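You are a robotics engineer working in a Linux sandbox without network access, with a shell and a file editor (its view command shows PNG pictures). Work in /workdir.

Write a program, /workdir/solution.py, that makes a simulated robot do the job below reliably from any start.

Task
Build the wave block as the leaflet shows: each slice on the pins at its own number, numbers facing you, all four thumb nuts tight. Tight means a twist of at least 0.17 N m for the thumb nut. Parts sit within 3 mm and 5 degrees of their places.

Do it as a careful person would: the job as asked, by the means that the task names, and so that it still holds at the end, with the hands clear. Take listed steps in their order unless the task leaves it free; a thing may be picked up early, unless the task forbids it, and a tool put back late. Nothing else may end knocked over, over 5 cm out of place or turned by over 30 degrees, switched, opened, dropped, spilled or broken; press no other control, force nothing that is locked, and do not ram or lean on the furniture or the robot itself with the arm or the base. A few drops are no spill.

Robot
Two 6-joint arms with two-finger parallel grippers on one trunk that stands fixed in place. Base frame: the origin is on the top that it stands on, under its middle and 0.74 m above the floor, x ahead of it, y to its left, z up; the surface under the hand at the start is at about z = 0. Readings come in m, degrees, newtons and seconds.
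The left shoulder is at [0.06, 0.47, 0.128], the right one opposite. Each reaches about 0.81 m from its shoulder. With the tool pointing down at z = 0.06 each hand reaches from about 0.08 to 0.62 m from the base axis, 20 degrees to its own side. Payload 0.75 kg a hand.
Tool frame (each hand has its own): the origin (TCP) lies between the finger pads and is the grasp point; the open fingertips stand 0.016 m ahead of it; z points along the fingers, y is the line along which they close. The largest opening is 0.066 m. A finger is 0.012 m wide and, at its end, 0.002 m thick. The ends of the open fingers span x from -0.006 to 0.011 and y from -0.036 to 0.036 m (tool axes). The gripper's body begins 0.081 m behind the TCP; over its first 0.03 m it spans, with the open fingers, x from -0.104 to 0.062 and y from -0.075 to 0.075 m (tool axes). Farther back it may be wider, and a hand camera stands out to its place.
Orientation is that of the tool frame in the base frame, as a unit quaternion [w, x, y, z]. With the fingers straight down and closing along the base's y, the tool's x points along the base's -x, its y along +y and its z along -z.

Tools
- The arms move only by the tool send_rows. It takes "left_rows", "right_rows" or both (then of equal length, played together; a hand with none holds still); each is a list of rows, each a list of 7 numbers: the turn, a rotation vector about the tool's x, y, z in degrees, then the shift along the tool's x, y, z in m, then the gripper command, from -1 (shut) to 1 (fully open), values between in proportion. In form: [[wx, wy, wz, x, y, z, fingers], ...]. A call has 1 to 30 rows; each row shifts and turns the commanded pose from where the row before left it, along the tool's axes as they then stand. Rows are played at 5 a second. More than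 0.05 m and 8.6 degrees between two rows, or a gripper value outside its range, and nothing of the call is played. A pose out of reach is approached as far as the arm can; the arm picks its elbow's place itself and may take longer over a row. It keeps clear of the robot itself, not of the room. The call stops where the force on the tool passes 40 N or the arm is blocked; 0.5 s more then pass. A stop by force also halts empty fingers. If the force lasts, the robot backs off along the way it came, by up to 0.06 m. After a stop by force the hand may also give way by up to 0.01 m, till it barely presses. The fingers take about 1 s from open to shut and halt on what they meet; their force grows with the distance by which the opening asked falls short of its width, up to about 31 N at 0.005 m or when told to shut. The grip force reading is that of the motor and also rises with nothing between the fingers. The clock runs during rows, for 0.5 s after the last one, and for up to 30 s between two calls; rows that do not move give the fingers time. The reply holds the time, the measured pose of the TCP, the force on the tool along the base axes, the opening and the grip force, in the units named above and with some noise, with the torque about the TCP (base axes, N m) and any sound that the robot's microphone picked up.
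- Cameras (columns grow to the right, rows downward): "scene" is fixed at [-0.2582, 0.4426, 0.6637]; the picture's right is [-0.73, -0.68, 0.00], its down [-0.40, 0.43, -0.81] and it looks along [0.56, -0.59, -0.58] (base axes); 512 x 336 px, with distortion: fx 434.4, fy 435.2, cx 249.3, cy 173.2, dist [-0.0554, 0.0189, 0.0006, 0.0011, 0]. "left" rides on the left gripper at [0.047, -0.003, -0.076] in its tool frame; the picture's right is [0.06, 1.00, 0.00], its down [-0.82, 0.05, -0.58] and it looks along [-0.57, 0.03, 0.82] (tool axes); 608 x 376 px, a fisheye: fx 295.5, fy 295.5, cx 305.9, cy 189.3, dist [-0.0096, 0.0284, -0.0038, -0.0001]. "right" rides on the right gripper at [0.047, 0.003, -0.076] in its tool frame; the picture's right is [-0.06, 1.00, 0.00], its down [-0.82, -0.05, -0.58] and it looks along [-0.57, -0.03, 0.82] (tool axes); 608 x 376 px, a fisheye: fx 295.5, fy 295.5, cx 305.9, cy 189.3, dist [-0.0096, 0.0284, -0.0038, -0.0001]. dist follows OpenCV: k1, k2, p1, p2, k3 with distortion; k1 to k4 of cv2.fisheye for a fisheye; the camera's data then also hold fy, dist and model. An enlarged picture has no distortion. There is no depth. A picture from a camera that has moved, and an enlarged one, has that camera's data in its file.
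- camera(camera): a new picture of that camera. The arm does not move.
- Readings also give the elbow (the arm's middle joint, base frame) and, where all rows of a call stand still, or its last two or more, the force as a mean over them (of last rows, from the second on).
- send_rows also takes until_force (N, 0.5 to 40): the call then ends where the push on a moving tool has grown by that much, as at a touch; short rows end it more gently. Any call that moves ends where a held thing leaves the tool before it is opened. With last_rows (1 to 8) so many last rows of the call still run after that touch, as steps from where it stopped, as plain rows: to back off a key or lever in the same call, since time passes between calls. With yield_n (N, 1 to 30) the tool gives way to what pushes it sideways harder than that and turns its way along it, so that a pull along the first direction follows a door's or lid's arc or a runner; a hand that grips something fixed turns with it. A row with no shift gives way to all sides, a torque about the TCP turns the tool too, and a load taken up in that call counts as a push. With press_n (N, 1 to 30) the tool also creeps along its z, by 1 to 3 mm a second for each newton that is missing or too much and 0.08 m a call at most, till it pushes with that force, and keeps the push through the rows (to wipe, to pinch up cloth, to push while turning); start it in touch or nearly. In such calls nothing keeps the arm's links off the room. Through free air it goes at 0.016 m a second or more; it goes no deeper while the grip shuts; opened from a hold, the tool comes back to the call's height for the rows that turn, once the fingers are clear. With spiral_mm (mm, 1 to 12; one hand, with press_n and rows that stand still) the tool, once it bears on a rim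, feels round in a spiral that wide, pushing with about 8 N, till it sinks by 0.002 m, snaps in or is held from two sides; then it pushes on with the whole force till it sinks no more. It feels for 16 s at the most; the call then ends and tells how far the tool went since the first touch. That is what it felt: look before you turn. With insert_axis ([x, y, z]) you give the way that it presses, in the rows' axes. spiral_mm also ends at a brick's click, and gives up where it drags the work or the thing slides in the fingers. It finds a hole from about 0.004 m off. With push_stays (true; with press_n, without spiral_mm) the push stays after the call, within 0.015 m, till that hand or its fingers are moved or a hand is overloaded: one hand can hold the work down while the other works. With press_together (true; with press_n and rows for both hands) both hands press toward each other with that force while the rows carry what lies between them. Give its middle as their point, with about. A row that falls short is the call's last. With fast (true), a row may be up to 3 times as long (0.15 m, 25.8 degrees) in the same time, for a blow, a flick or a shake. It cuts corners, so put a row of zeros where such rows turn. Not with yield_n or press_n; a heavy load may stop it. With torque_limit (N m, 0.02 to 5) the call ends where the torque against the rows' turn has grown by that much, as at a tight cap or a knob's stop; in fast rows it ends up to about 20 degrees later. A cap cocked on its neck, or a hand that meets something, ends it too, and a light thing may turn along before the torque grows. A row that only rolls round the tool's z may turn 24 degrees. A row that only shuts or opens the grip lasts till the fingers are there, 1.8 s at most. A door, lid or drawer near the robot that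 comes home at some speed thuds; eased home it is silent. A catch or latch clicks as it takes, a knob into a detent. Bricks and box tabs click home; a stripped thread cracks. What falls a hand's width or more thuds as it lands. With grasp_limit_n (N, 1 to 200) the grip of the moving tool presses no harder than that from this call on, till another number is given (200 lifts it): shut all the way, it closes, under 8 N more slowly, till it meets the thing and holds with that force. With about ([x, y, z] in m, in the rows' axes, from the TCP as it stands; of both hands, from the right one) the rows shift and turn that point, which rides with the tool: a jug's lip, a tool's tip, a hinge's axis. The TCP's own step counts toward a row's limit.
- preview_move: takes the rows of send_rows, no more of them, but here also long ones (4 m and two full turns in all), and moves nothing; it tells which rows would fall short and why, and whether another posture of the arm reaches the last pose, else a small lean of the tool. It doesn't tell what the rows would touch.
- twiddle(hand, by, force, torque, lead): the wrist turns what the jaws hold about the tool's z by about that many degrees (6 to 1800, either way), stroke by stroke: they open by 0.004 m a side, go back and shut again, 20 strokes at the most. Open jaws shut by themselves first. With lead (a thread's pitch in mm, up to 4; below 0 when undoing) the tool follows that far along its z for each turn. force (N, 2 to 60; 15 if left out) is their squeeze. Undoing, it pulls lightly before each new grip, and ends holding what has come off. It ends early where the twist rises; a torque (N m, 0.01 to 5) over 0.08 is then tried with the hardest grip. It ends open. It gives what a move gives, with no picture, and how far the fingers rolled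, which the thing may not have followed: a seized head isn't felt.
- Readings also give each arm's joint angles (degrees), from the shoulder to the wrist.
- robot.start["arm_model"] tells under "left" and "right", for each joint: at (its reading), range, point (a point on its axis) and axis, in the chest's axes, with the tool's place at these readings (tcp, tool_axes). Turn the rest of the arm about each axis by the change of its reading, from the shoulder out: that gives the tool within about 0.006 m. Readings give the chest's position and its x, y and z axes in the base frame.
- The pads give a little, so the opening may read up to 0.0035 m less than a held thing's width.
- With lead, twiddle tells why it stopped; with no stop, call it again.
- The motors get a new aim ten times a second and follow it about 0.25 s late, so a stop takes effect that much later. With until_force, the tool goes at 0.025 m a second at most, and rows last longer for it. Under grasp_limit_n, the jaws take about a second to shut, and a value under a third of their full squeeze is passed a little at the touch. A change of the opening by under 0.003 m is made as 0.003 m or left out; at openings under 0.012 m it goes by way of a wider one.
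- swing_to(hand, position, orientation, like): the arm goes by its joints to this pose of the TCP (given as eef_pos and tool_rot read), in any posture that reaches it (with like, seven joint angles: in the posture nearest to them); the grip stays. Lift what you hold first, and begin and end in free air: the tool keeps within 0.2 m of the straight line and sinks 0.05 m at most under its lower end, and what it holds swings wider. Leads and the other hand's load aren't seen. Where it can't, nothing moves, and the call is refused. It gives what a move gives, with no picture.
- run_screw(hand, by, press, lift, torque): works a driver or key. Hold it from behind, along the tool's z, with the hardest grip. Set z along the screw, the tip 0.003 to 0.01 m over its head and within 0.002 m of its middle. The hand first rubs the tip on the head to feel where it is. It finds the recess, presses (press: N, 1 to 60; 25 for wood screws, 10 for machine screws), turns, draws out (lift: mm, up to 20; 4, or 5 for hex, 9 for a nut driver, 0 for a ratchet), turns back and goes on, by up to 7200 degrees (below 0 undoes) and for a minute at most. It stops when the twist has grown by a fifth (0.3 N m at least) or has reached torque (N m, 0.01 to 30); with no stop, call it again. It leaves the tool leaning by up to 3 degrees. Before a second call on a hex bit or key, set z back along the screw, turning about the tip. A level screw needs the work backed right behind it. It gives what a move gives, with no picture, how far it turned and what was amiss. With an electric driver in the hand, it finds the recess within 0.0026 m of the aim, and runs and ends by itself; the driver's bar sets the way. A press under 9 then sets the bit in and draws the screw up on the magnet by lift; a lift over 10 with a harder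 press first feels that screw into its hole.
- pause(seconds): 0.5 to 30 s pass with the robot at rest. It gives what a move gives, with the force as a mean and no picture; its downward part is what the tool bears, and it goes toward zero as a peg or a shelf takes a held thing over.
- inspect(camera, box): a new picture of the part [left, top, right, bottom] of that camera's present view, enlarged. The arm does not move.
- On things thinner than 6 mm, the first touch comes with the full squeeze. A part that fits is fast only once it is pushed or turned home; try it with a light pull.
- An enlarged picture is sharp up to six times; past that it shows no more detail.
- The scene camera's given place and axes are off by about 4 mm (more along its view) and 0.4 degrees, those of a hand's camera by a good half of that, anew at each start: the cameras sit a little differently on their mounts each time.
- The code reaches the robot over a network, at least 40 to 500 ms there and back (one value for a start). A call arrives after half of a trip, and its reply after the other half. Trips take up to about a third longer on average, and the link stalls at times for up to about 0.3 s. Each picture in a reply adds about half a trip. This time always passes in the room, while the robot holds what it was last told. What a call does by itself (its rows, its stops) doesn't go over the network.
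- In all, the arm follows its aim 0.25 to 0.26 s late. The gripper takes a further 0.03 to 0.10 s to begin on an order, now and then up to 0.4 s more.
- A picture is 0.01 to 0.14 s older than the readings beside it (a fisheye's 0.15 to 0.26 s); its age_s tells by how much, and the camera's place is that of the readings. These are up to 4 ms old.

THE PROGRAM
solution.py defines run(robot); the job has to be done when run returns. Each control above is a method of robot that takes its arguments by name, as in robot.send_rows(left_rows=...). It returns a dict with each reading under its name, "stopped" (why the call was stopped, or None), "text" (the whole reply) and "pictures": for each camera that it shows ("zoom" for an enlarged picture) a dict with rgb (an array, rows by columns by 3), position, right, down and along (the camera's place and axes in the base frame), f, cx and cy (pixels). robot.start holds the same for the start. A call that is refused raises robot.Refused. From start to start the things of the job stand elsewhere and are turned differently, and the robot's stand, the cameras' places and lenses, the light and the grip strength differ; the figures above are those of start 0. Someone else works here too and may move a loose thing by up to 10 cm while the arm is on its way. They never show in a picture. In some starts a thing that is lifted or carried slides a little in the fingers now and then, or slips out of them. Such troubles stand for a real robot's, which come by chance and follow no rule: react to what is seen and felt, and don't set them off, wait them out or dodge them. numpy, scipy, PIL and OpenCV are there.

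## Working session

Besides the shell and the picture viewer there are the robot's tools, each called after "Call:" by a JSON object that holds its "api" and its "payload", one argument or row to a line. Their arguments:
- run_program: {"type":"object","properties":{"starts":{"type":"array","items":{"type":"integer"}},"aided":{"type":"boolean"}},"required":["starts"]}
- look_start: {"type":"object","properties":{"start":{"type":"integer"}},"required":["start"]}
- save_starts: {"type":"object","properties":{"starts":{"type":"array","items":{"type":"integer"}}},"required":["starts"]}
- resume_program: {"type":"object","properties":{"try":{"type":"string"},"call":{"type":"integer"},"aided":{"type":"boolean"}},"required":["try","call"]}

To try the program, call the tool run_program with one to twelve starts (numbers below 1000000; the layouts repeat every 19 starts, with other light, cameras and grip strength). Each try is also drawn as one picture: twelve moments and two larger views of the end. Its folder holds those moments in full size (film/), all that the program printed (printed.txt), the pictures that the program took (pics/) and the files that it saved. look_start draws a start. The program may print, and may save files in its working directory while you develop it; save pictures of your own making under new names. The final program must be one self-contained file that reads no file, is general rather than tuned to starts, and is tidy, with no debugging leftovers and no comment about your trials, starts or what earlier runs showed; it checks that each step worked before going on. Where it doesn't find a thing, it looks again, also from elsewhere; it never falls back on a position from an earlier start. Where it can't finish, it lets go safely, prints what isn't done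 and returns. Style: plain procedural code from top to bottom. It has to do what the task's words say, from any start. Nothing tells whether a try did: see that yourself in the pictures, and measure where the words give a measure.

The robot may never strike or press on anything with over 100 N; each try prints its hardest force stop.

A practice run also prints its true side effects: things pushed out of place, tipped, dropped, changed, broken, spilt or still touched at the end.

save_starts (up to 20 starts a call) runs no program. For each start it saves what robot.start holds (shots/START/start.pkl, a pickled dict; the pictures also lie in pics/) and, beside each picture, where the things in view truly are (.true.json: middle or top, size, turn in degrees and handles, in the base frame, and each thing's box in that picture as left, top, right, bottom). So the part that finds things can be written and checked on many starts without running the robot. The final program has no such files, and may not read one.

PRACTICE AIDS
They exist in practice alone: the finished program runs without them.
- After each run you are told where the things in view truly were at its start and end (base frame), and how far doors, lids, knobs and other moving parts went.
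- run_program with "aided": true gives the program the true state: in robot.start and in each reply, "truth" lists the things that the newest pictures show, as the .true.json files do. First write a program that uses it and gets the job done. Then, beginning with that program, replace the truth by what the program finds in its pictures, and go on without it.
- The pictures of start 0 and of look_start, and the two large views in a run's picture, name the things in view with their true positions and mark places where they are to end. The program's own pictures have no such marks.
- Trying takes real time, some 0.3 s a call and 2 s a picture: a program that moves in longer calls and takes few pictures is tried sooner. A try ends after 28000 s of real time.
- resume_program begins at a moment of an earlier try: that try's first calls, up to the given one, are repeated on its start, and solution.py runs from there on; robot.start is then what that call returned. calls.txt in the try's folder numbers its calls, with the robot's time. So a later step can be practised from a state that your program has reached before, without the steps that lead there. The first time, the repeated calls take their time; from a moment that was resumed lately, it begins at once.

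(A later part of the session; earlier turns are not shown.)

```bash
cd /workdir; cat src/00_head.py src/05_constants.py src/10_geometry.py src/20_shapes.py
```

```text
import math

import cv2
import numpy as np
from scipy.optimize import least_squares
from scipy.spatial import ConvexHull, cKDTree
from scipy.spatial.transform import Rotation

# The kit (m).
WAVE = np.array([64.3, 72.8, 77.0, 75.8, 70.5, 63.2, 56.9, 54.8, 58.1, 66.0, 76.1, 85.3, 90.6]) / 1000
SLICE_HALF_THICKNESS, SLICE_HALF_FOOT, SLICE_HALF_BODY = 0.009, 0.039, 0.022
FOOT_HEIGHT = 0.0147
SLICE_HOLE_RADIUS, STUD_HOLE_RADIUS = 0.0034, 0.0036
SPACER_HALF_WIDTH, SPACER_HALF_LENGTH = 0.0109, 0.0409
BAR_HALF_WIDTH, BAR_HALF_LENGTH = 0.007, 0.163
NUT_HEIGHT, NUT_RADIUS, NUT_FACE_RADIUS, NUT_HOLE_RADIUS, NUT_COLLAR = 0.016, 0.012, 0.011, 0.0033, 0.005
PLATE_HEIGHT, PLATE_HALF_LENGTH, PLATE_FRONT, PLATE_BACK = 0.0138, 0.1836, -0.0619, 0.0487
STRIP_HALF_LENGTH, STRIP_FRONT, STRIP_BACK = 0.120, -0.059, -0.043
PIN_PITCH, ROW_HALF_SPACING, STUD_X = 0.019, 0.0305, 0.150
PIN_HEIGHT, STUD_HEIGHT = 0.0119, 0.038
PIN_PROFILE = [(0.00295, 0.0), (0.00295, 0.0102), (0.00175, PIN_HEIGHT)]
STUD_PROFILE = [(0.003, 0.0), (0.003, 0.037), (0.002, STUD_HEIGHT)]
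LEAFLET_HALF_WIDTH, LEAFLET_TOP, LEAFLET_DEPTH = 0.211, (0.125, 0.272), 0.16
KIT = {"slice": 12, "spacer": 2, "bar": 2, "nut": 4}

# The printed figures as strokes (mm), and how warm the white, grey and blue slices look beside the table.
FIGURES = {
    "0": [[(0, 5.5), (2.3, 4), (3.1, 0), (2.3, -4), (0, -5.5), (-2.3, -4), (-3.1, 0), (-2.3, 4), (0, 5.5)]],
    "1": [[(-3, 3.3), (0.3, 5.4), (0.3, -5.4)], [(-3.1, -5.4), (3.4, -5.4)]],
    "2": [[(-3, 3), (-2, 5), (0, 5.5), (2.2, 4.8), (3, 3), (2, 0.6), (-1.5, -2.4), (-3.2, -5.4), (3.5, -5.4)]],
    "3": [[(-3, 3.4), (-1.8, 5.1), (0, 5.5), (2.3, 4.7), (2.8, 2.8), (1.6, 0.7), (-0.7, 0.1), (1.6, -0.3),
           (3.2, -2.6), (2.3, -4.8), (0, -5.5), (-2.2, -4.8), (-3.3, -3)]],
    "4": [[(2, -5.6), (2, 5.4), (1, 5.4), (-3.8, -2.6), (4, -2.6)]],
    "5": [[(3, 5.4), (-2.5, 5.4), (-2.9, 0), (0, 1.2), (2.4, 0.3), (3.3, -2), (2.3, -4.7), (0, -5.5),
           (-2.2, -4.8), (-3.2, -3.2)]],
    "6": [[(2.8, 4), (1.5, 5.3), (0, 5.5), (-2.2, 4), (-3.1, 0), (-2.3, -4.2), (0, -5.5), (2.3, -4.6), (3.2, -2),
           (2.3, 0.4), (0.2, 1.2), (-2.8, -0.5)]],
    "7": [[(-3.4, 5.4), (3.2, 5.4), (0.2, 0), (-1, -5.6)]],
    "8": [[(0, 0.3), (-2.3, 1.3), (-2.8, 3.2), (-1.8, 5.1), (1.8, 5.1), (2.8, 3.2), (2.3, 1.3), (0, 0.3), (-2.6, -0.8),
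           (-3.2, -2.8), (-2, -5.1), (2, -5.1), (3.2, -2.8), (2.6, -0.8), (0, 0.3)]],
    "9": [[(-2.8, -4), (-1.5, -5.3), (0, -5.5), (2.2, -4), (3.1, 0), (2.3, 4.2), (0, 5.5), (-2.3, 4.6), (-3.2, 2),
           (-2.3, -0.4), (-0.2, -1.2), (2.8, 0.5)]],
}
SLICE_WARMTH = {1: 0.33, 2: 0.09, 0: -0.28}

# The hand (m, tool frame; a finger's y counts outward from its pad).
HANDS = ("left", "right")
FULL_GAP = 0.066
FINGER_EDGES = np.array([[8.35, 0.47, 18.46], [-1.6, 0.09, 17.5], [16.2, 18.0, -21.2], [-20.5, 5.3, -34.2]]) / 1000
FINGER_SECTIONS = np.array([[-2.5, 9, 0, 2.5, 18], [-10, 13, 1.8, 11, -2], [-17, 18, 3.7, 18.5, -21],
                            [-27, 31, 6.5, 26, -46], [-27, 31, 7.5, 26, -56], [-22, 24, 8, 26, -68]]) / 1000
HAND_BOXES = np.array([[-22, 24, -75, 75, -94, -68], [20, 62, -16, 16, -98, -72],
                       [-104, -25, -26, 26, -138, -90], [-32, 32, -32, 32, -230, -90]]) / 1000
PAD = np.array([0.003, 0.0, 0.012])
CAMERA_PLACE, PICTURE_SIZE = np.array([0.047, 0.0, -0.076]), (608, 376)

# The arm (m and degrees), with the joints of both arms counted the same way round.
UPPER_ARM, FOREARM, WRIST_TO_TCP = np.array([0.05955, 0.0, 0.3]), 0.3, 0.2
JOINT_LOW = np.array([-120.0, -95.0, 16.0, -95.0, 14.0, -170.0])
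JOINT_HIGH = np.array([120.0, 66.0, 166.0, 95.0, 122.0, 170.0])
JOINT_FRICTION = np.array([0.11, 1.02, 0.36, 0.3, 0.17, 0.25])
JOINT_SAG = np.array([0.0, 1.4, 0.5, 0.0, 0.0, 0.0])
ROW_SHIFT, ROW_TURN, ROWS_PER_CALL = 0.048, 8.4, 30
DOWN = np.diag([-1.0, 1.0, -1.0])

# The top on which the work lies (m).
WORK_AREA, MAP_CELL, CLUTTER_CELL = (0.02, 0.74, -0.62, 0.46), 0.002, 0.004
HOME, TRAVEL_ROOM = np.array([0.26, 0.0, 0.27]), 0.016

# Points of the table that each hand looks at first (m), with the camera's yaw and lean (degrees).
SURVEY = {
    "right": [(0.27, -0.17, 0, 10), (0.23, -0.1, 20, 0), (0.3, -0.04, 90, 0), (0.28, -0.16, 90, 15),
              (0.3, -0.28, 100, 10), (0.17, -0.25, 75, 10), (0.4, -0.15, 0, 5), (0.52, -0.13, 10, -20),
              (0.55, -0.42, 0, -15), (0.44, -0.45, 0, 5), (0.33, -0.44, 0, 10), (0.25, -0.47, 0, 22),
              (0.35, -0.53, -90, 5), (0.35, -0.41, -90, 10), (0.33, -0.27, -80, 25)],
    "left": [(0.28, -0.09, -35, -12), (0.22, 0.02, -5, 5), (0.28, -0.13, -90, -20), (0.29, 0.0, -90, 0),
             (0.15, 0.08, -60, 10), (0.33, 0.1, -100, 10), (0.38, 0.22, -90, 10), (0.3, 0.16, 0, 12),
             (0.42, 0.12, 0, 5), (0.54, 0.15, 0, -18), (0.38, 0.34, -20, 10), (0.36, 0.1, 60, 25)],
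}


# How far each finger stands off a part before it is taken and after it is seated (m), and what a regrasp costs.
PICK_SLACK, SEAT_SLACK, REGRASP_COST = 0.007, 0.003, 3.0
# ---------------------------------------------------------------- poses and lenses

def frame(position=(0, 0, 0), rotation=None):
    pose = np.eye(4)
    pose[:3, 3] = position
    if rotation is not None:
        pose[:3, :3] = rotation
    return pose


def turn(axis, degrees):
    c, s = math.cos(math.radians(degrees)), math.sin(math.radians(degrees))
    if axis == "x":
        return np.array([[1, 0, 0], [0, c, -s], [0, s, c]])
    if axis == "y":
        return np.array([[c, 0, s], [0, 1, 0], [-s, 0, c]])
    return np.array([[c, -s, 0], [s, c, 0], [0, 0, 1]])


def upright(x, y, z, yaw):
    return frame((x, y, z), turn("z", yaw))


def raised(pose, height):
    return frame((0, 0, height)) @ pose


def inverse(pose):
    back = pose[:3, :3].T
    return frame(-back @ pose[:3, 3], back)


def carry(pose, points):
    return np.asarray(points) @ pose[:3, :3].T + pose[:3, 3]


def rotation_of(vector):
    return cv2.Rodrigues(np.asarray(vector, float))[0]


def vector_of(rotation):
    return Rotation.from_matrix(rotation).as_rotvec()


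def pose_of(step):
    """The pose given by a shift (m) and a rotation vector (radians)."""
    return frame(step[:3], rotation_of(step[3:]))


def step_of(pose):
    return np.concatenate([pose[:3, 3], vector_of(pose[:3, :3])])


def spread(shift_mm, turn_degrees):
    """Six standard deviations in m and radians; each argument is one number or three."""
    return np.concatenate([np.ones(3) * shift_mm / 1000, np.radians(np.ones(3) * turn_degrees)])


def yaw_of(pose):
    return math.degrees(math.atan2(pose[1, 0], pose[0, 0]))


def tilt_of(pose):
    return math.degrees(math.acos(np.clip(pose[2, 2], -1, 1)))


def apart(first, second):
    """Distance (m) and angle (degrees) between two poses."""
    step = step_of(inverse(first) @ second)
    return np.linalg.norm(step[:3]), math.degrees(np.linalg.norm(step[3:]))


def unit(vectors):
    vectors = np.asarray(vectors, float)
    return vectors / (np.linalg.norm(vectors, axis=-1, keepdims=True) + 1e-12)


def lens_pixels(lens, points):
    """Pixels of points that are given in the camera's own frame."""
    x, y, z = points[..., 0], points[..., 1], points[..., 2]
    if lens.get("model") == "fisheye":
        radius = np.hypot(x, y) + 1e-12
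        angle = np.arctan2(radius, z)
        k, square = lens["dist"], np.minimum(angle * angle, 2.5)
        scale = angle * (1 + square * (k[0] + square * (k[1] + square * (k[2] + square * k[3])))) / radius
    else:
        scale = 1 / np.maximum(z, 1e-4)
    return np.stack([lens["f"] * x * scale + lens["cx"],
                     lens.get("fy", lens["f"]) * y * scale + lens["cy"]], -1)


def lens_rays(lens, pixels):
    a = (pixels[..., 0] - lens["cx"]) / lens["f"]
    b = (pixels[..., 1] - lens["cy"]) / lens.get("fy", lens["f"])
    if lens.get("model") != "fisheye":
        return unit(np.stack([a, b, np.ones_like(a)], -1))
    bent = np.hypot(a, b) + 1e-12
    angle, k = bent, lens["dist"]
    for _ in range(6):
        square = angle * angle
        angle = bent / (1 + square * (k[0] + square * (k[1] + square * (k[2] + square * k[3]))))
    return np.stack([a * np.sin(angle) / bent, b * np.sin(angle) / bent, np.cos(angle)], -1)


def pixels_of(view, points):
    return lens_pixels(view["lens"], (points - view["pose"][:3, 3]) @ view["pose"][:3, :3])


def ground_points(view, pixels, height):
    """Where the rays through these pixels meet a level plane."""
    rays = lens_rays(view["lens"], np.asarray(pixels, float)) @ view["pose"][:3, :3].T
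    eye = view["pose"][:3, 3]
    return eye + rays * ((height - eye[2]) / np.minimum(rays[..., 2], -1e-3))[..., None]


def sample(image, pixels, nearest=False):
    """The image's values at an array of pixels of any shape; 0 outside."""
    flat = np.clip(pixels.reshape(-1, 2), -50, 5000).astype(np.float32)
    count = len(flat)
    flat = np.pad(flat, ((0, -count % 256 if count else 256), (0, 0))).reshape(-1, 256, 2)
    values = cv2.remap(image, flat, None, cv2.INTER_NEAREST if nearest else cv2.INTER_LINEAR)
    return values.reshape((-1,) + image.shape[2:])[:count].reshape(pixels.shape[:-1] + image.shape[2:])


# ---------------------------------------------------------------- shapes of the parts

def empty_shape():
    return {"points": np.zeros((0, 3)), "tangents": np.zeros((0, 3)), "solids": [], "rounds": []}


def add_line(shape, start, end, gap=0.003):
    start, end = np.array(start, float), np.array(end, float)
    length = np.linalg.norm(end - start)
    count = int(np.clip(round(length / gap), 3, 36))
    share = (0.0012 + (length - 0.0024) * (np.arange(count) + 0.5) / count) / length
    shape["points"] = np.vstack([shape["points"], start + share[:, None] * (end - start)])
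    shape["tangents"] = np.vstack([shape["tangents"], np.tile((end - start) / length, (count, 1))])


def add_loop(shape, corners):
    for index, corner in enumerate(corners):
        add_line(shape, corner, corners[index - 1])


def circle(x, y, z, radius, count):
    angles = np.arange(count) * 2 * np.pi / count
    return np.stack([x + radius * np.cos(angles), y + radius * np.sin(angles), np.full(count, z)], 1)


def add_ring(shape, x, y, z, radius, count=14):
    shape["points"] = np.vstack([shape["points"], circle(x, y, z, radius, count)])
    shape["tangents"] = np.vstack([shape["tangents"], np.cross([0, 0, 1], circle(0, 0, 0, 1, count))])


def solid_of(corners):
    """A convex body as its corners and its faces' planes."""
    corners = np.array(corners, float)
    return {"corners": corners, "planes": np.unique(np.round(ConvexHull(corners).equations, 7), axis=0)}


def rectangle(x0, x1, y0, y1, z):
    return [(x0, y0, z), (x1, y0, z), (x1, y1, z), (x0, y1, z)]


def box(x0, x1, y0, y1, z0, z1):
    return solid_of(rectangle(x0, x1, y0, y1, z0) + rectangle(x0, x1, y0, y1, z1))


def add_block(shape, half_x, half_y, height):
    low, high = (rectangle(-half_x, half_x, -half_y, half_y, z) for z in (0, height))
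    add_loop(shape, low)
    add_loop(shape, high)
    for below, above in zip(low, high):
        add_line(shape, below, above)
    shape["solids"].append(solid_of(low + high))


def add_round(shape, x, y, profile):
    """A turned body on an upright axis; profile lists (radius, height) from the bottom up."""
    shape["rounds"].append((x, y, np.array(profile)))
    shape["solids"].append(solid_of(np.vstack([circle(x, y, z, r, 10) for r, z in profile])))


def slice_shape(number):
    """Origin under the middle; x points to the next higher number, the numbered end is at -y."""
    shape = empty_shape()
    x, foot, body = SLICE_HALF_THICKNESS, SLICE_HALF_FOOT, SLICE_HALF_BODY
    tops = {-1: WAVE[number - 1], 1: WAVE[number]}
    add_loop(shape, rectangle(-x, x, -foot, foot, 0))
    for end in (-1, 1):
        add_loop(shape, rectangle(-x, x, end * body, end * foot, FOOT_HEIGHT))
        add_ring(shape, 0, end * ROW_HALF_SPACING, FOOT_HEIGHT, SLICE_HOLE_RADIUS)
        for side in (-1, 1):
            add_line(shape, (side * x, end * foot, 0), (side * x, end * foot, FOOT_HEIGHT))
            add_line(shape, (side * x, end * body, FOOT_HEIGHT), (side * x, end * body, tops[side]))
    top = [(side * x, end * body, tops[side]) for side, end in ((-1, -1), (1, -1), (1, 1), (-1, 1))]
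    add_loop(shape, top)
    shape["solids"] = [box(-x, x, -foot, foot, 0, FOOT_HEIGHT), solid_of(rectangle(-x, x, -body, body, 0) + top)]
    return shape


def drilled_shape(half_x, half_y, hole_y):
    """A spacer or a bar: origin under the middle, the two holes along y."""
    shape = empty_shape()
    add_block(shape, half_x, half_y, FOOT_HEIGHT)
    for end in (-1, 1):
        add_ring(shape, 0, end * hole_y, FOOT_HEIGHT, STUD_HOLE_RADIUS)
    return shape


def pin_x(number):
    return (number - 6.5) * PIN_PITCH


def plate_shape():
    """Origin on the table under the pins' middle, with the axes of a slice that sits on it."""
    shape = empty_shape()
    outline = rectangle(-PLATE_HALF_LENGTH, PLATE_HALF_LENGTH, PLATE_FRONT, PLATE_BACK, PLATE_HEIGHT)
    add_loop(shape, outline)
    add_loop(shape, rectangle(-STRIP_HALF_LENGTH, STRIP_HALF_LENGTH, STRIP_FRONT, STRIP_BACK, PLATE_HEIGHT))
    shape["solids"].append(box(-PLATE_HALF_LENGTH, PLATE_HALF_LENGTH, PLATE_FRONT, PLATE_BACK, 0, PLATE_HEIGHT))
    for y in (-ROW_HALF_SPACING, ROW_HALF_SPACING):
        for number in range(1, 13):
            add_round(shape, pin_x(number), y, [(r, PLATE_HEIGHT + z) for r, z in PIN_PROFILE])
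        for x in (-STUD_X, STUD_X):
            add_round(shape, x, y, [(r, PLATE_HEIGHT + z) for r, z in STUD_PROFILE])
    return shape


def nut_shape():
    shape = empty_shape()
    add_ring(shape, 0, 0, NUT_HEIGHT, NUT_HOLE_RADIUS, 20)
    add_ring(shape, 0, 0, NUT_HEIGHT, NUT_FACE_RADIUS, 32)
    add_round(shape, 0, 0, [(NUT_RADIUS, NUT_COLLAR), (NUT_RADIUS, NUT_HEIGHT - 0.001)])
    shape["solids"].append(solid_of(np.vstack([circle(0, 0, z, 0.008, 8) for z in (0, NUT_COLLAR)])))
    return shape


def leaflet_shape():
    """Origin under the middle of the leaning sheet's lower edge, with y pointing away from the reader."""
    shape = empty_shape()
    half = LEAFLET_HALF_WIDTH
    sheet = [(-half, 0, 0), (half, 0, 0), (half, *LEAFLET_TOP), (-half, *LEAFLET_TOP)]
    add_loop(shape, sheet)
    shape["solids"].append(solid_of(sheet + [(-half, LEAFLET_DEPTH, 0), (half, LEAFLET_DEPTH, 0)]))
    return shape


def kit_shapes():
    shapes = {number: slice_shape(number) for number in range(1, 13)}
    low = shapes[1]["points"][:, 2] < WAVE.min() - 0.003
    shapes["slice"] = dict(shapes[7], points=shapes[1]["points"][low], tangents=shapes[1]["tangents"][low])
    shapes["spacer"] = drilled_shape(SPACER_HALF_WIDTH, SPACER_HALF_LENGTH, ROW_HALF_SPACING)
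    shapes["bar"] = drilled_shape(BAR_HALF_WIDTH, BAR_HALF_LENGTH, STUD_X)
    shapes["nut"] = nut_shape()
    for shape in shapes.values():
        shape["skin"] = skin_of(shape["solids"], 0.008)
    return {**shapes, "plate": plate_shape(), "leaflet": leaflet_shape()}


def finger_solids(gap):
    solids = []
    for side in (-1, 1):
        rings = [rectangle(x0, x1, side * (gap / 2 + y0), side * (gap / 2 + y1), z)
                 for x0, x1, y0, y1, z in FINGER_SECTIONS]
        solids += [solid_of(sum(rings[:3], [])), solid_of(sum(rings[2:], []))]
    return solids


def finger_shape(gap):
    """The fingers' edges that stand out in the hand's own camera."""
    shape = empty_shape()
    for side in (-1, 1):
        near_tip, far_tip, near_root, far_root = (FINGER_EDGES + [0, gap / 2, 0]) * [1, side, 1]
        add_line(shape, near_tip, far_tip, 0.001)
        add_line(shape, near_tip, near_root, 0.002)
        add_line(shape, far_tip, far_root, 0.003)
    return shape


def outline_points(shape, eye):
    """Points and tangents of a shape's edges and of its round bodies' rims as seen from eye."""
    points, tangents = [shape["points"]], [shape["tangents"]]
    for x, y, profile in shape["rounds"]:
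        sight = unit(np.array([x, y, profile[:, 1].mean()]) - eye)
        across = unit(np.cross(sight, [1e-4, 0, 1]))
        count = 10 if profile[:, 0].max() < 0.005 else 24
        flat = circle(0, 0, 0, 1, count * 2)[1::2]
        outward = flat[:, :1] * across + flat[:, 1:2] * np.cross(sight, across)
        level = np.linalg.norm(outward[:, :2], axis=1)
        rim = profile[np.argmax(level[:, None] * profile[:, 0] + outward[:, 2:] * profile[:, 1], axis=1)]
        points.append(np.column_stack([(x, y) + unit(outward[:, :2]) * rim[:, :1], rim[:, 1]]))
        tangents.append(np.cross(sight, outward))
        if abs(sight[2]) < 0.99:
            (radius, low), (_, high) = profile[:2]
            heights = np.linspace(low, high, max(4, int((high - low) / 0.003) + 2))[1:-1]
            for side in (-1, 1):
                points.append(np.array([x, y, 0]) + side * radius * across + heights[:, None] * [0, 0, 1])
                tangents.append(np.tile([0.0, 0.0, 1.0], (len(heights), 1)))
    return np.vstack(points), np.vstack(tangents)


def hidden(points, eye, bodies, swell=0.0):
    """Which points are covered by the bodies, a list of (solids, pose), grown by swell."""
    covered = np.zeros(len(points), bool)
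    for solids, pose in bodies:
        back = inverse(pose)
        start, origin = carry(back, points), carry(back, eye)
        way = origin - start
        length = np.einsum("ij,ij->i", way, way)
        for solid in solids:
            middle = solid["corners"].mean(0)
            reach = np.linalg.norm(solid["corners"] - middle, axis=1).max() + 2 * max(swell, 0)
            share = np.clip(np.einsum("ij,ij->i", middle - start, way) / length, 0, 1)
            near = np.nonzero(np.linalg.norm(start + share[:, None] * way - middle, axis=1) < reach)[0]
            if len(near) == 0:
                continue
            height = start[near] @ solid["planes"][:, :3].T + solid["planes"][:, 3] - swell
            rate = way[near] @ solid["planes"][:, :3].T
            crossing = -height / np.where(np.abs(rate) < 1e-12, 1e-12, rate)
            enter = np.where(rate <= -1e-12, crossing, 0).max(1)
            leave = np.where(rate > -1e-12, crossing, 1).min(1)
            covered[near] |= np.maximum(enter, 0) < np.minimum(leave, 1)
    return covered
```

```bash
cd /workdir; cat src/30_fit.py src/40_arm.py
```

```text
# ---------------------------------------------------------------- fitting shapes to pictures

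def make_view(picture, pose):
    lens = {key: picture[key] for key in ("f", "fy", "cx", "cy", "dist", "model") if key in picture}
    image = cv2.GaussianBlur(np.asarray(picture["rgb"], np.float32), (0, 0), 0.7)
    rows, columns = np.indices(image.shape[:2])
    clear = np.zeros(image.shape[:2], np.uint8)
    clear[3:-3, 3:-3] = 1
    if lens.get("model") == "fisheye":
        clear[np.hypot(columns - lens["cx"], rows - lens["cy"]) > 1.08 * lens["f"]] = 0
    return {"lens": lens, "image": image, "clear": clear, "pose": pose}


def visible_edges(view, shape, pose, blockers):
    """The shape's edge points that the view can see: own-frame points, pixels and pixel normals."""
    eye = view["pose"][:3, 3]
    points, tangents = outline_points(shape, carry(inverse(pose), eye))
    placed = carry(pose, points)
    pixels = pixels_of(view, placed)
    keep = sample(view["clear"], pixels, True) > 0
    keep[keep] = ~hidden(placed[keep], eye, [(shape["solids"], pose)], -0.00015)
    keep[keep] = ~hidden(placed[keep], eye, blockers, -0.00015)
    points, pixels = points[keep], pixels[keep]
    along = pixels_of(view, carry(pose, points + tangents[keep] * 1e-4)) - pixels
    span = np.linalg.norm(along, axis=1) * np.linalg.norm(placed[keep] - eye, axis=1) / view["lens"]["f"]
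    keep = span > 0.15e-4
    return points[keep], pixels[keep], unit(along[keep]) @ np.array([[0.0, 1.0], [-1.0, 0.0]])


def edge_profiles(view, pixels, normals, reach):
    """Offsets along the normals and the contrast of an edge at each of them."""
    offsets = np.arange(-math.ceil(reach * 2) - 2, math.ceil(reach * 2) + 3) * 0.5
    line = pixels[:, None] + offsets[:, None] * normals[:, None]
    aside = (normals @ np.array([[0.0, 1.0], [-1.0, 0.0]]))[:, None]
    colours = sum(sample(view["image"], line + shift * aside) for shift in (-0.8, 0.8)) / 2
    change = np.linalg.norm(colours[:, 2:] - colours[:, :-2], axis=2)
    return offsets[1:-1], change, colours[:, 1:-1].mean(2)


def find_edges(view, pixels, normals, reach):
    """For each pixel, the offset to the likeliest edge within reach, and how clear it is (0 to 1)."""
    offsets, change, brightness = edge_profiles(view, pixels, normals, reach)
    inner = change[:, 1:-1]
    peak = (inner >= change[:, :-2]) & (inner > change[:, 2:])
    clarity = np.clip((inner - 1.5) / (0.07 * brightness[:, 1:-1] + 2.5), 0, None)
    clarity = peak * clarity / (1 + clarity)
    best = np.argmax(clarity ** 2 * np.exp(-(offsets[1:-1] / reach) ** 2), axis=1)
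    index = np.arange(len(pixels))
    before, top, after = change[index, best], change[index, best + 1], change[index, best + 2]
    fine = np.clip((after - before) / (2 * (2 * top - before - after) + 1e-9), -0.5, 0.5)
    return offsets[best + 1] + 0.5 * fine, clarity[index, best]


def edge_slopes(view, points, normals, pose):
    """How the edge points move along their normals for a small step of the pose in its own frame."""
    placed = carry(pose, points)
    pixels = pixels_of(view, placed)
    slopes = np.stack([np.sum((pixels_of(view, placed + 1e-5 * pose[:3, axis]) - pixels) * normals, 1)
                       for axis in range(3)], 1) / 1e-5
    return np.hstack([slopes, np.cross(points, slopes)])


def fit_pose(views, shape, guess, sigma, blockers=(), reaches=(6, 4, 2.5, 1.5, 1.5), start=None):
    """Fit a shape's edges to the views, with sigma as the doubt about the guess in its own frame.

    Returns the pose, the share of edge points that met an edge, their count and the fit's weight.
    """
    pose = guess if start is None else start
    weight, support, count = np.zeros((6, 6)), 0.0, 0
    for reach in reaches:
        slopes, offsets, clarity = [], [], []
        for view in views:
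            points, pixels, normals = visible_edges(view, shape, pose, blockers)
            scale = view["lens"]["f"] / 300
            offset, clear = find_edges(view, pixels, normals, reach * scale ** 0.8)
            slopes.append(edge_slopes(view, points, normals, pose) / scale ** 0.5)
            offsets.append(offset / scale ** 0.5)
            clarity.append(clear)
        slopes, offsets, clarity = np.vstack(slopes), np.concatenate(offsets), np.concatenate(clarity)
        count = len(offsets)
        if count < 8:
            return {"pose": pose, "support": 0.0, "count": count, "weight": np.zeros((6, 6))}
        drift, step = step_of(inverse(guess) @ pose), np.zeros(6)
        for width in np.array([0.8, 0.5, 0.35, 0.3]) * reach:
            trust = clarity ** 2 / (1 + ((offsets - slopes @ step) / width) ** 2) ** 2 / (0.35 * reach) ** 2
            weight = slopes.T @ (slopes * trust[:, None])
            step = np.linalg.solve(weight + np.diag(sigma ** -2.0), slopes.T @ (trust * offsets) - drift / sigma ** 2)
        pose = pose @ pose_of(step)
        support = float(np.mean(np.minimum(clarity * 2, 1) * np.exp(-((offsets - slopes @ step) / 0.9) ** 2)))
    return {"pose": pose, "support": support, "count": count, "weight": weight}



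# ---------------------------------------------------------------- the arms

def pointing(yaw, lean=0.0, side=0.0):
    """Tool axes: straight down with the camera looking along yaw, then leant back and to the side."""
    return turn("z", yaw) @ turn("y", lean) @ turn("x", side) @ DOWN


def arm_points(arm, joints):
    """Elbow, wrist and the tool's pose for these joint angles."""
    rotation = turn("z", joints[0]) @ turn("y", joints[1])
    elbow = arm["shoulder"] + rotation @ UPPER_ARM
    rotation = rotation @ turn("y", joints[2])
    wrist = elbow + rotation[:, 2] * FOREARM
    rotation = rotation @ turn("z", joints[3]) @ turn("y", joints[4]) @ turn("z", joints[5])
    return elbow, wrist, frame(wrist + rotation[:, 2] * WRIST_TO_TCP, rotation)


def solve_joints(arm, pose):
    """Joint angles with the elbow up that put the tool there, or None beyond the arm's length."""
    x, y, z = pose[:3, 3] - pose[:3, 2] * WRIST_TO_TCP - arm["shoulder"]
    upper, crook = math.hypot(UPPER_ARM[0], UPPER_ARM[2]), math.atan2(UPPER_ARM[0], UPPER_ARM[2])
    span = math.sqrt(x * x + y * y + z * z)
    if not 0.05 < span < upper + FOREARM:
        return None
    swing = math.degrees(math.atan2(y, x))
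    rise = math.acos((upper ** 2 + span ** 2 - FOREARM ** 2) / (2 * upper * span))
    shoulder = math.degrees(math.atan2(math.hypot(x, y), z) - rise - crook)
    elbow = math.degrees(math.acos((span ** 2 - upper ** 2 - FOREARM ** 2) / (2 * upper * FOREARM)) + crook)
    rest = (turn("z", swing) @ turn("y", shoulder + elbow)).T @ pose[:3, :3]
    wrist = math.atan2(rest[1, 2], rest[0, 2]), math.acos(min(1.0, rest[2, 2])), math.atan2(rest[2, 1], -rest[2, 0])
    return np.array([swing, shoulder, elbow, *np.degrees(wrist)])


def tool_at(arm, joints):
    """Where the fingers truly are at these joint readings."""
    return arm_points(arm, joints + arm["offsets"])[2] @ arm["tweak"]


def joints_for(arm, pose, margin=0.0):
    """The joint readings at which the fingers truly are at this pose, or None out of reach."""
    joints = solve_joints(arm, pose @ inverse(arm["tweak"]))
    if joints is None:
        return None
    joints = joints - arm["offsets"]
    return joints if np.all(joints > JOINT_LOW + margin) and np.all(joints < JOINT_HIGH - margin) else None


def take_readings(job, reply):
    for hand, arm in job["arms"].items():
        w, x, y, z = reply[hand + "_tool_rot"]
        arm["read"] = frame(reply[hand + "_eef_pos"], Rotation.from_quat([x, y, z, w]).as_matrix())
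        arm["joints"] = solve_joints(arm, arm["read"])
        arm["pose"] = tool_at(arm, arm["joints"])
        arm["gap"] = reply[hand + "_finger_gap"]
        arm["force"] = np.array(reply.get(hand + "_mean force", reply[hand + "_wrist_force"]))
        arm["torque"] = np.array(reply[hand + "_torque"])
        if arm["held"]:
            arm["held"]["pose"] = arm["pose"] @ arm["hold"]


def new_arm(start, hand):
    chest = frame(start["chest position"], np.array(start["chest axes"]).T)
    return {"hand": hand, "shoulder": carry(chest, start["arm_model"][hand]["point"][1]),
            "offsets": np.zeros(6), "tweak": np.eye(4), "mount": np.eye(4), "bias": -JOINT_SAG,
            "grip": 1.0, "held": None, "hold": None, "sightings": []}


def resume_aim(arm):
    """Take the motors' aim to be the one that holds the arm where it rests."""
    arm["aim"] = arm_points(arm, arm["joints"] + arm["bias"])[2]


def rows_between(start, end, grip, count):
    step = step_of(inverse(start) @ end) / count
    return [[*map(float, np.degrees(step[3:])), *map(float, rotation_of(step[3:] * index).T @ step[:3]), float(grip)]
            for index in range(count)]


def aims_along(arm, path):
    """The motors' aims for a path of joint angles: led by the friction that each joint will meet."""
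    aims, before = [], arm["joints"]
    for joints in path:
        lead = JOINT_FRICTION * np.clip((joints - before) / 0.1, -1, 1)
        aims.append(arm_points(arm, joints + arm["bias"] + lead)[2])
        before = joints
    return aims


def play(job, paths, still=0, free=True, **options):
    """Lead each hand that has a path through its joint angles; returns why it stopped, or None."""
    arms = [job["arms"][hand] for hand in paths]
    rows = {arm["hand"]: [] for arm in arms}
    for aims in zip(*(aims_along(arm, paths[arm["hand"]]) for arm in arms)):
        sizes = [apart(arm["aim"], aim) for arm, aim in zip(arms, aims)]
        count = max(int(max(shift / ROW_SHIFT, angle / ROW_TURN)) + 1 for shift, angle in sizes)
        for arm, aim in zip(arms, aims):
            rows[arm["hand"]] += rows_between(arm["aim"], aim, arm["grip"], count)
            arm["aim"] = aim
    for arm in arms:
        rows[arm["hand"]] += [[0.0] * 6 + [float(arm["grip"])]] * still
    for first in range(0, len(rows[arms[0]["hand"]]), ROWS_PER_CALL):
        batch = {hand + "_rows": part[first:first + ROWS_PER_CALL] for hand, part in rows.items()}
        reply = job["robot"].send_rows(**batch, **options)
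        take_readings(job, reply)
        if reply["stopped"]:
            for arm in arms:
                arm["aim"] = arm["read"]
            return reply["stopped"]
    for arm in arms if free else ():
        miss = np.clip(paths[arm["hand"]][-1] - arm["joints"], -1.0, 1.0)
        arm["bias"] = np.clip(arm["bias"] + 0.5 * miss, -3.0, 3.0)
    return None


def joint_line(arm, start, end, shift=0.04, angle=7.0):
    """Evenly spaced joint angles after start and up to end, about one row apart."""
    poses = [arm_points(arm, start + (end - start) * share)[2] for share in np.linspace(0, 1, 7)]
    sizes = np.array([apart(first, second) for first, second in zip(poses, poses[1:])])
    count = int(6 * (sizes / [shift, angle]).max()) + 1
    return [start + (end - start) * (index + 1) / count for index in range(count)]


def blend(start, end, share):
    step = step_of(inverse(start) @ end)
    return start @ pose_of(step * share)


def straight_line(arm, start, end, count, margin=0.0):
    """Joint angles along a straight way of the tool, or None if the arm can't follow it."""
    path = [joints_for(arm, blend(start, end, (index + 1) / count), margin) for index in range(count)]
    if any(joints is None for joints in path):
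        return None
    first = joints_for(arm, start, -4.0)
    return None if first is None or np.abs(np.diff([first] + path, axis=0)).max() > 60 else path


def glide(job, goals, pace=0.012, **options):
    """Move the hands straight to their goals, by about pace (m) a row; returns why they stopped, or None."""
    arms = [job["arms"][hand] for hand in goals]
    sizes = [apart(arm["pose"], goals[arm["hand"]]) for arm in arms]
    count = max(int(max(shift / pace, angle / 5.0)) + 1 for shift, angle in sizes)
    paths = {arm["hand"]: straight_line(arm, arm["pose"], goals[arm["hand"]], count, -3.0) for arm in arms}
    if any(path is None for path in paths.values()):
        return "out of reach"
    return play(job, paths, **options)


def settle(job, goals, shift=0.0006, angle=0.4, tries=4):
    """Nudge the hands till the readings put them at their goals; returns whether they are."""
    for attempt in range(tries + 1):
        sizes = [apart(job["arms"][hand]["pose"], goal) for hand, goal in goals.items()]
        note('   settle', attempt, *[(job["arms"][hand]["pose"][:3,3]-goal[:3,3])*1000 for hand, goal in goals.items()], sizes[0][1])
        if all(size[0] < shift and size[1] < angle for size in sizes):
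            return True
        if attempt == tries or glide(job, goals, still=1):
            return False


def set_gap(job, hands, gap, rows=1, **options):
    """Open or shut the fingers where they are; a gap of 0 grips with the whole force."""
    for hand in hands:
        job["arms"][hand]["grip"] = float(np.clip(2 * gap / FULL_GAP - 1, -1, 1))
    still = {hand + "_rows": [[0.0] * 6 + [job["arms"][hand]["grip"]]] * rows for hand in hands}
    take_readings(job, job["robot"].send_rows(**still, **options))
```

```bash
cd /workdir; cat src/45_room.py src/50_camera.py
```

```text
# ---------------------------------------------------------------- keeping clear of things

def skin_of(solids, spacing):
    """Points about spacing apart on the solids' surfaces, their corners and edges included."""
    corners, edges, faces = [solid["corners"] for solid in solids], [], []
    for body in corners:
        for a, b, c in body[ConvexHull(body).simplices]:
            count = int(2 * np.linalg.norm([b - a, c - a, c - b], axis=1).max() / spacing) + 1
            u, v = np.array([(u, v) for u in range(count + 1) for v in range(count + 1 - u)]).T
            points = a + (u[:, None] * (b - a) + v[:, None] * (c - a)) / count
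            edges.append(points[(u == 0) | (v == 0) | (u + v == count)])
            faces.append(points)
    points = np.vstack(corners + edges + faces)
    return np.vstack(corners + [points[np.unique(np.round(points / spacing), axis=0, return_index=True)[1]]])


def hand_skin(job, gap):
    fingers = job["finger skin"] + [0, gap / 2, 0]
    return np.vstack([fingers, fingers * [1, -1, 1], job["palm skin"]])


def load_skin(job, arm):
    """The hand with what it holds, in the tool's frame."""
    skin = hand_skin(job, arm["gap"] if arm["held"] else max(arm["gap"], (arm["grip"] + 1) * FULL_GAP / 2))
    return np.vstack([skin, carry(arm["hold"], arm["held"]["shape"]["skin"])]) if arm["held"] else skin


def room_bodies(arms):
    """The wall behind the table with the trunk, and the arms' bases."""
    posts = [(0, 0, 0.064, 0.8)]
    for arm in arms.values():
        posts += [(*arm["shoulder"][:2], 0.111, 0.02), (*arm["shoulder"][:2], 0.074, 0.17)]
    solids = [solid_of(np.vstack([circle(x, y, z, radius, 16)[1::2] for z in (0, top)])) for x, y, radius, top in posts]
    return [([box(WORK_AREA[1], 1.5, -1, 1, 0, 1), solids[0]], np.eye(4)), (solids[1:], np.eye(4))]


def resting(job):
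    """All things that aren't in a hand."""
    held = [arm["held"] for arm in job["arms"].values()]
    return [part for part in job["parts"] + job["fixtures"] if not any(part is one for one in held)]


def bodies_of(parts, but=None):
    return [(part["shape"]["solids"], part["pose"]) for part in parts if part is not but]


def distances(points, bodies, enough=0.02):
    """How far each point is at least from the bodies, up to enough; below 0 inside them."""
    layout, points = points.shape[:-1], points.reshape(-1, 3)
    room = np.full(len(points), enough)
    low, high = points.min(0) - enough, points.max(0) + enough
    for solids, pose in bodies:
        for solid in solids:
            corners = carry(pose, solid["corners"])
            first, last = corners.min(0), corners.max(0)
            if np.any(first > high) or np.any(last < low):
                continue
            near = np.nonzero(points[:, 2] < last[2] + enough)[0]
            for axis in (0, 1):
                along = points[near, axis]
                near = near[(along > first[axis] - enough) & (along < last[axis] + enough)]
            beyond = carry(inverse(pose), points[near]) @ solid["planes"][:, :3].T + solid["planes"][:, 3]
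            room[near] = np.minimum(room[near], beyond.max(1))
    return room.reshape(layout)


def carried(poses, skin):
    poses = np.array(poses)
    return skin @ poses[:, :3, :3].transpose(0, 2, 1) + poses[:, None, :3, 3]


def clearances(job, poses, skin, bodies):
    """The room that is left around the skin at each pose, and the height of its lowest point."""
    points = carried(poses, skin)
    clutter = sample(job["clutter"], (points[..., 1::-1] - (WORK_AREA[2], WORK_AREA[0])) / CLUTTER_CELL, True)
    room = np.minimum(distances(points, bodies + job["room"]), np.where(clutter > 0, points[..., 2] - clutter, 1.0))
    return room.min(1), points[..., 2].min(1)


def way_up(arm, pose, height):
    """Joint angles that take the tool up to a height, drawn in only where the reach ends; or None."""
    inward = unit((arm["shoulder"] - pose[:3, 3]) * [1, 1, 0])
    path = [joints_for(arm, pose, -5.0)]
    while path[-1] is not None and pose[2, 3] < height - 1e-6:
        pose = raised(pose, min(0.008 + 0.006 * len(path), 0.03, height - pose[2, 3]))
        for _ in range(10):
            joints = joints_for(arm, pose, -2.0)
            if joints is not None:
                break
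            pose = frame(0.005 * inward) @ pose
        path.append(joints)
    return None if path[-1] is None else path


def path_room(job, arm, path, skin, bodies):
    """Clearance and lowest height at the joint angles of a path and half way between them."""
    steps = path + [(first + second) / 2 for first, second in zip(path, path[1:])]
    return clearances(job, [tool_at(arm, joints) for joints in steps], skin, bodies)


def home_of(arm):
    return frame(arm["shoulder"] * [1, 1, 0] + HOME, DOWN)


def find_route(job, arm, goal):
    """A clear way to the goal in three legs of joint angles: up, across and down; or None."""
    skin, bodies = load_skin(job, arm), bodies_of(resting(job))
    lowest = min(arm["pose"][2, 3], goal[2, 3])
    for detour in ([], [joints_for(arm, home_of(arm))]):
        for height in np.arange(lowest, 0.36, 0.02):
            up, down = way_up(arm, arm["pose"], height), way_up(arm, goal, height)
            if up is None or down is None:
                continue
            ends, _ = clearances(job, [tool_at(arm, up[-1]), tool_at(arm, down[-1])], skin, bodies)
            if ends.min() < TRAVEL_ROOM:
                continue
            across = [up[-1]]
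            for joints in detour + [down[-1]]:
                across += joint_line(arm, across[-1], joints)
            room, low = path_room(job, arm, across, skin, bodies)
            if min(room.min(), low.min()) < TRAVEL_ROOM:
                continue
            legs = [path_room(job, arm, leg, skin, bodies)[0] for leg in (up, down)]
            if all(room.min() > min(room[0], 0.004) - 0.0025 for room in legs):
                return up[1:], across[1:], down[-2::-1]
    return None


def travel(job, hand, goal, careful=False):
    """Take the hand to a pose over whatever is in the way; returns why it didn't get there, or None."""
    arm = job["arms"][hand]
    route = find_route(job, arm, goal)
    if route is None:
        note('no route', hand, arm['pose'][:3,3], goal[:3,3])
        return "no clear way"
    up, across, down = route
    path = up + up[-1:] + across
    if careful and down:
        stop = play(job, {hand: path}, still=1)
        if stop or not settle(job, {hand: tool_at(arm, path[-1])}, 0.002, 1.0) and is_astray(arm, path[-1]):
            return stop or "fell short"
        path = down
    elif down:
        path += across[-1:] + down
    return play(job, {hand: path}, still=1) or ("fell short" if is_astray(arm, path[-1]) else None)


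def is_astray(arm, joints):
    shift, angle = apart(arm["pose"], tool_at(arm, joints))
    return shift > 0.02 or angle > 6


def rise(job, hand, by):
    """Lift the hand straight up; returns why it stopped, or None."""
    arm = job["arms"][hand]
    path = way_up(arm, arm["pose"], arm["pose"][2, 3] + by)
    return play(job, {hand: path[1:]}) if path else "out of reach"


def make_way_for(job, hand):
    """Send the other hand home, out of this one's way."""
    for arm in job["arms"].values():
        if arm["hand"] != hand and apart(arm["pose"], home_of(arm))[0] > 0.05:
            travel(job, arm["hand"], home_of(arm))

# ---------------------------------------------------------------- the hands' cameras

def paint(view, solids, pose, mask, value, grow):
    for solid in solids:
        corners = solid["corners"]
        chords = corners[:, None, None] + (corners[:, None] - corners[:, None, None]) * np.linspace(0, 0.5, 3)[:, None]
        pixels = pixels_of(view, carry(pose, chords.reshape(-1, 3))).clip(-3000, 3000)
        hull = cv2.convexHull(np.round(pixels).astype(np.int32))
        cv2.fillConvexPoly(mask, hull, value)
        if grow:
            cv2.polylines(mask, [hull], True, value, 2 * grow + 1)


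def picture_pose(picture):
    axes = np.array([picture["right"], picture["down"], picture["along"]]).T
    return frame(picture["position"], Rotation.from_matrix(axes).as_matrix())


def place_view(arm, view):
    """Set the view's pose in the room from the readings at which it was taken."""
    view["tool"] = tool_at(arm, view["joints"])
    view["pose"] = view["tool"] @ arm["mount"] @ view["in_tool"]


def hand_view(arm, picture):
    view = make_view(picture, picture_pose(picture))
    in_tool = frame(arm["camera"][:3, 3], arm["read"][:3, :3].T @ view["pose"][:3, :3])
    view.update(hand=arm["hand"], gap=arm["gap"], joints=arm["joints"], in_tool=in_tool)
    place_view(arm, view)
    return view


def mask_fingers(view):
    paint(view, finger_solids(view["gap"]), view["tool"], view["clear"], 0, round(view["lens"]["f"] / 200))
    return view


def mount_camera(arm, picture):
    """Find how the camera sits on the hand from the fingers in its picture."""
    arm["lens"] = make_view(picture, np.eye(4))["lens"]
    arm["camera"] = inverse(arm["read"]) @ picture_pose(picture)
    arm["mount"] = np.eye(4)
    view = hand_view(arm, picture)
    fit = fit_pose([view], finger_shape(arm["gap"]), view["tool"], spread(1.7, 0.25), reaches=(12, 8, 5, 3, 2, 1.5))
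    arm["mount"] = inverse(fit["pose"]) @ view["tool"]
    return fit["support"]


def look(job, hand):
    picture = job["robot"].camera(camera=hand)["pictures"][hand]
    return mask_fingers(hand_view(job["arms"][hand], picture))


def camera_at(arm, tool):
    """A view without a picture, to tell what the camera would see with the tool at this pose."""
    return {"lens": arm["lens"], "pose": tool @ arm["mount"] @ arm["camera"]}


def look_closely(job, hand, points, border=12):
    """An enlarged picture of these points, or None if they are out of view."""
    arm = job["arms"][hand]
    pixels = pixels_of(camera_at(arm, arm["pose"]), np.asarray(points))
    middle, half = (pixels.max(0) + pixels.min(0)) / 2, np.maximum(np.ptp(pixels, axis=0) / 2 + border, 36)
    size = np.array(PICTURE_SIZE)
    low, high = np.clip(middle - half, 0, size), np.clip(middle + half, 0, size)
    if np.any(high - low < 30):
        return None
    picture = job["robot"].inspect(camera=hand, box=[int(value) for value in (*low, *high)])["pictures"]["zoom"]
    return mask_fingers(hand_view(arm, picture))


def viewpoint(target, yaw, lean, distance, ahead=13.0):
    """The tool pose from which the target is seen this many degrees ahead of the fingers' direction."""
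    axes = pointing(yaw, lean)
    sight = axes @ turn("y", -ahead)[:, 2]
    return frame(np.asarray(target) - distance * sight - axes @ CAMERA_PLACE, axes)


# ---------------------------------------------------------------- the plate, and the arms' errors

def level_grid(x0, x1, y0, y1, z, cell):
    xs, ys = np.meshgrid(np.arange(x0, x1, cell), np.arange(y0, y1, cell), indexing="ij")
    return np.stack([xs, ys, np.full_like(xs, z)], -1)


def plate_guesses(view):
    """Poses at which two rows of dark dots in the view match the plate's pins."""
    cell = 0.002
    grid = level_grid(0.0, 0.6, -0.6, 0.4, PLATE_HEIGHT + PIN_HEIGHT / 2, cell)
    grey = view["image"].mean(2)
    around = cv2.morphologyEx(grey, cv2.MORPH_CLOSE, cv2.getStructuringElement(cv2.MORPH_ELLIPSE, (15, 15)))
    dark = np.clip(1 - grey / (around + 10) - 0.3, 0, None) * view["clear"]
    dark = cv2.GaussianBlur(sample(dark.astype(np.float32), pixels_of(view, grid)), (0, 0), 1.2)
    pins = np.array([(pin_x(n), y, 0) for n in range(1, 13) for y in (-ROW_HALF_SPACING, ROW_HALF_SPACING)])
    guesses = []
    for yaw in np.arange(-120, -59, 2.0):
        for scale in (0.95, 1.0, 1.05):
            pattern = np.zeros((141, 141), np.float32)
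            for shift, value in ((0, 1.0), (-0.5, -0.5), (0.5, -0.5)):
                cells = carry(upright(0, 0, 0, yaw), pins + [shift * PIN_PITCH, 0, 0])[:, :2] * scale / cell + 70
                np.add.at(pattern, tuple(np.round(cells).astype(int).T), value)
            score = cv2.filter2D(dark, -1, pattern, borderType=cv2.BORDER_CONSTANT)
            best = np.unravel_index(np.argmax(score), score.shape)
            guesses.append((score[best], upright(*grid[best][:2], 0, yaw)))
    best = max(guesses, key=lambda guess: guess[0])[1]
    return [best @ frame((shift * PIN_PITCH, 0, 0)) for shift in (0, -1, 1, -2, 2)]


def sight_plate(job, view):
    """Fit the plate in a view and keep the fit for the calibration; returns whether it was seen."""
    arm, shape = job["arms"][view["hand"]], job["shapes"]["plate"]
    fits = []
    if len(arm["sightings"]) >= 2:
        fits.append(fit_pose([view], shape, job["plate"], spread(6, 1.5), reaches=(7, 5, 3, 2, 1.5)))
    if len(arm["sightings"]) < 4 and not (fits and fits[0]["support"] > 0.6):
        fits += [fit_pose([view], shape, guess, spread(10, 4), reaches=(6, 5, 4, 3, 2, 1.5))
                 for guess in plate_guesses(view)]
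    fit = max(fits, key=lambda fit: fit["support"])
    if fit["support"] < 0.55 or fit["count"] < 150:
        return False
    doubt = np.linalg.inv(0.2 * fit["weight"] + np.eye(6)) + np.diag(spread(0.4, 0.1) ** 2)
    arm["sightings"].append({"joints": view["joints"], "plate": inverse(view["tool"]) @ fit["pose"],
                             "scale": np.linalg.inv(np.linalg.cholesky(doubt))})
    if job["plate"] is None:
        job["plate"] = upright(*fit["pose"][:2, 3], 0, yaw_of(fit["pose"]))
    calibrate(job)
    return True


def calibrate(job):
    """Find the joints' offsets and the plate's place that agree best with all sightings."""
    arms = list(job["arms"].values())
    doubts = np.concatenate([[0.8, 1.5, 1.5, 3.0, 3.0, 3.0], spread(1.0, 0.25)])

    def misfits(values):
        job["plate"] = upright(values[-3] / 1000, values[-2] / 1000, 0, values[-1])
        errors = [values[:-3]]
        for arm, own in zip(arms, values[:-3].reshape(-1, 12) * doubts):
            arm["offsets"], arm["tweak"] = own[:6], pose_of(own[6:])
            errors += [seen["scale"] @ step_of(inverse(tool_at(arm, seen["joints"]) @ seen["plate"]) @ job["plate"])
                       for seen in arm["sightings"]]
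        return np.concatenate(errors)

    start = [np.concatenate([arm["offsets"], step_of(arm["tweak"])]) / doubts for arm in arms]
    start = np.concatenate(start + [job["plate"][:2, 3] * 1000, [yaw_of(job["plate"])]])
    misfits(least_squares(misfits, start, loss="soft_l1", f_scale=2.0, ftol=1e-4, max_nfev=12).x)
    for arm in arms:
        arm["pose"] = tool_at(arm, arm["joints"])
```

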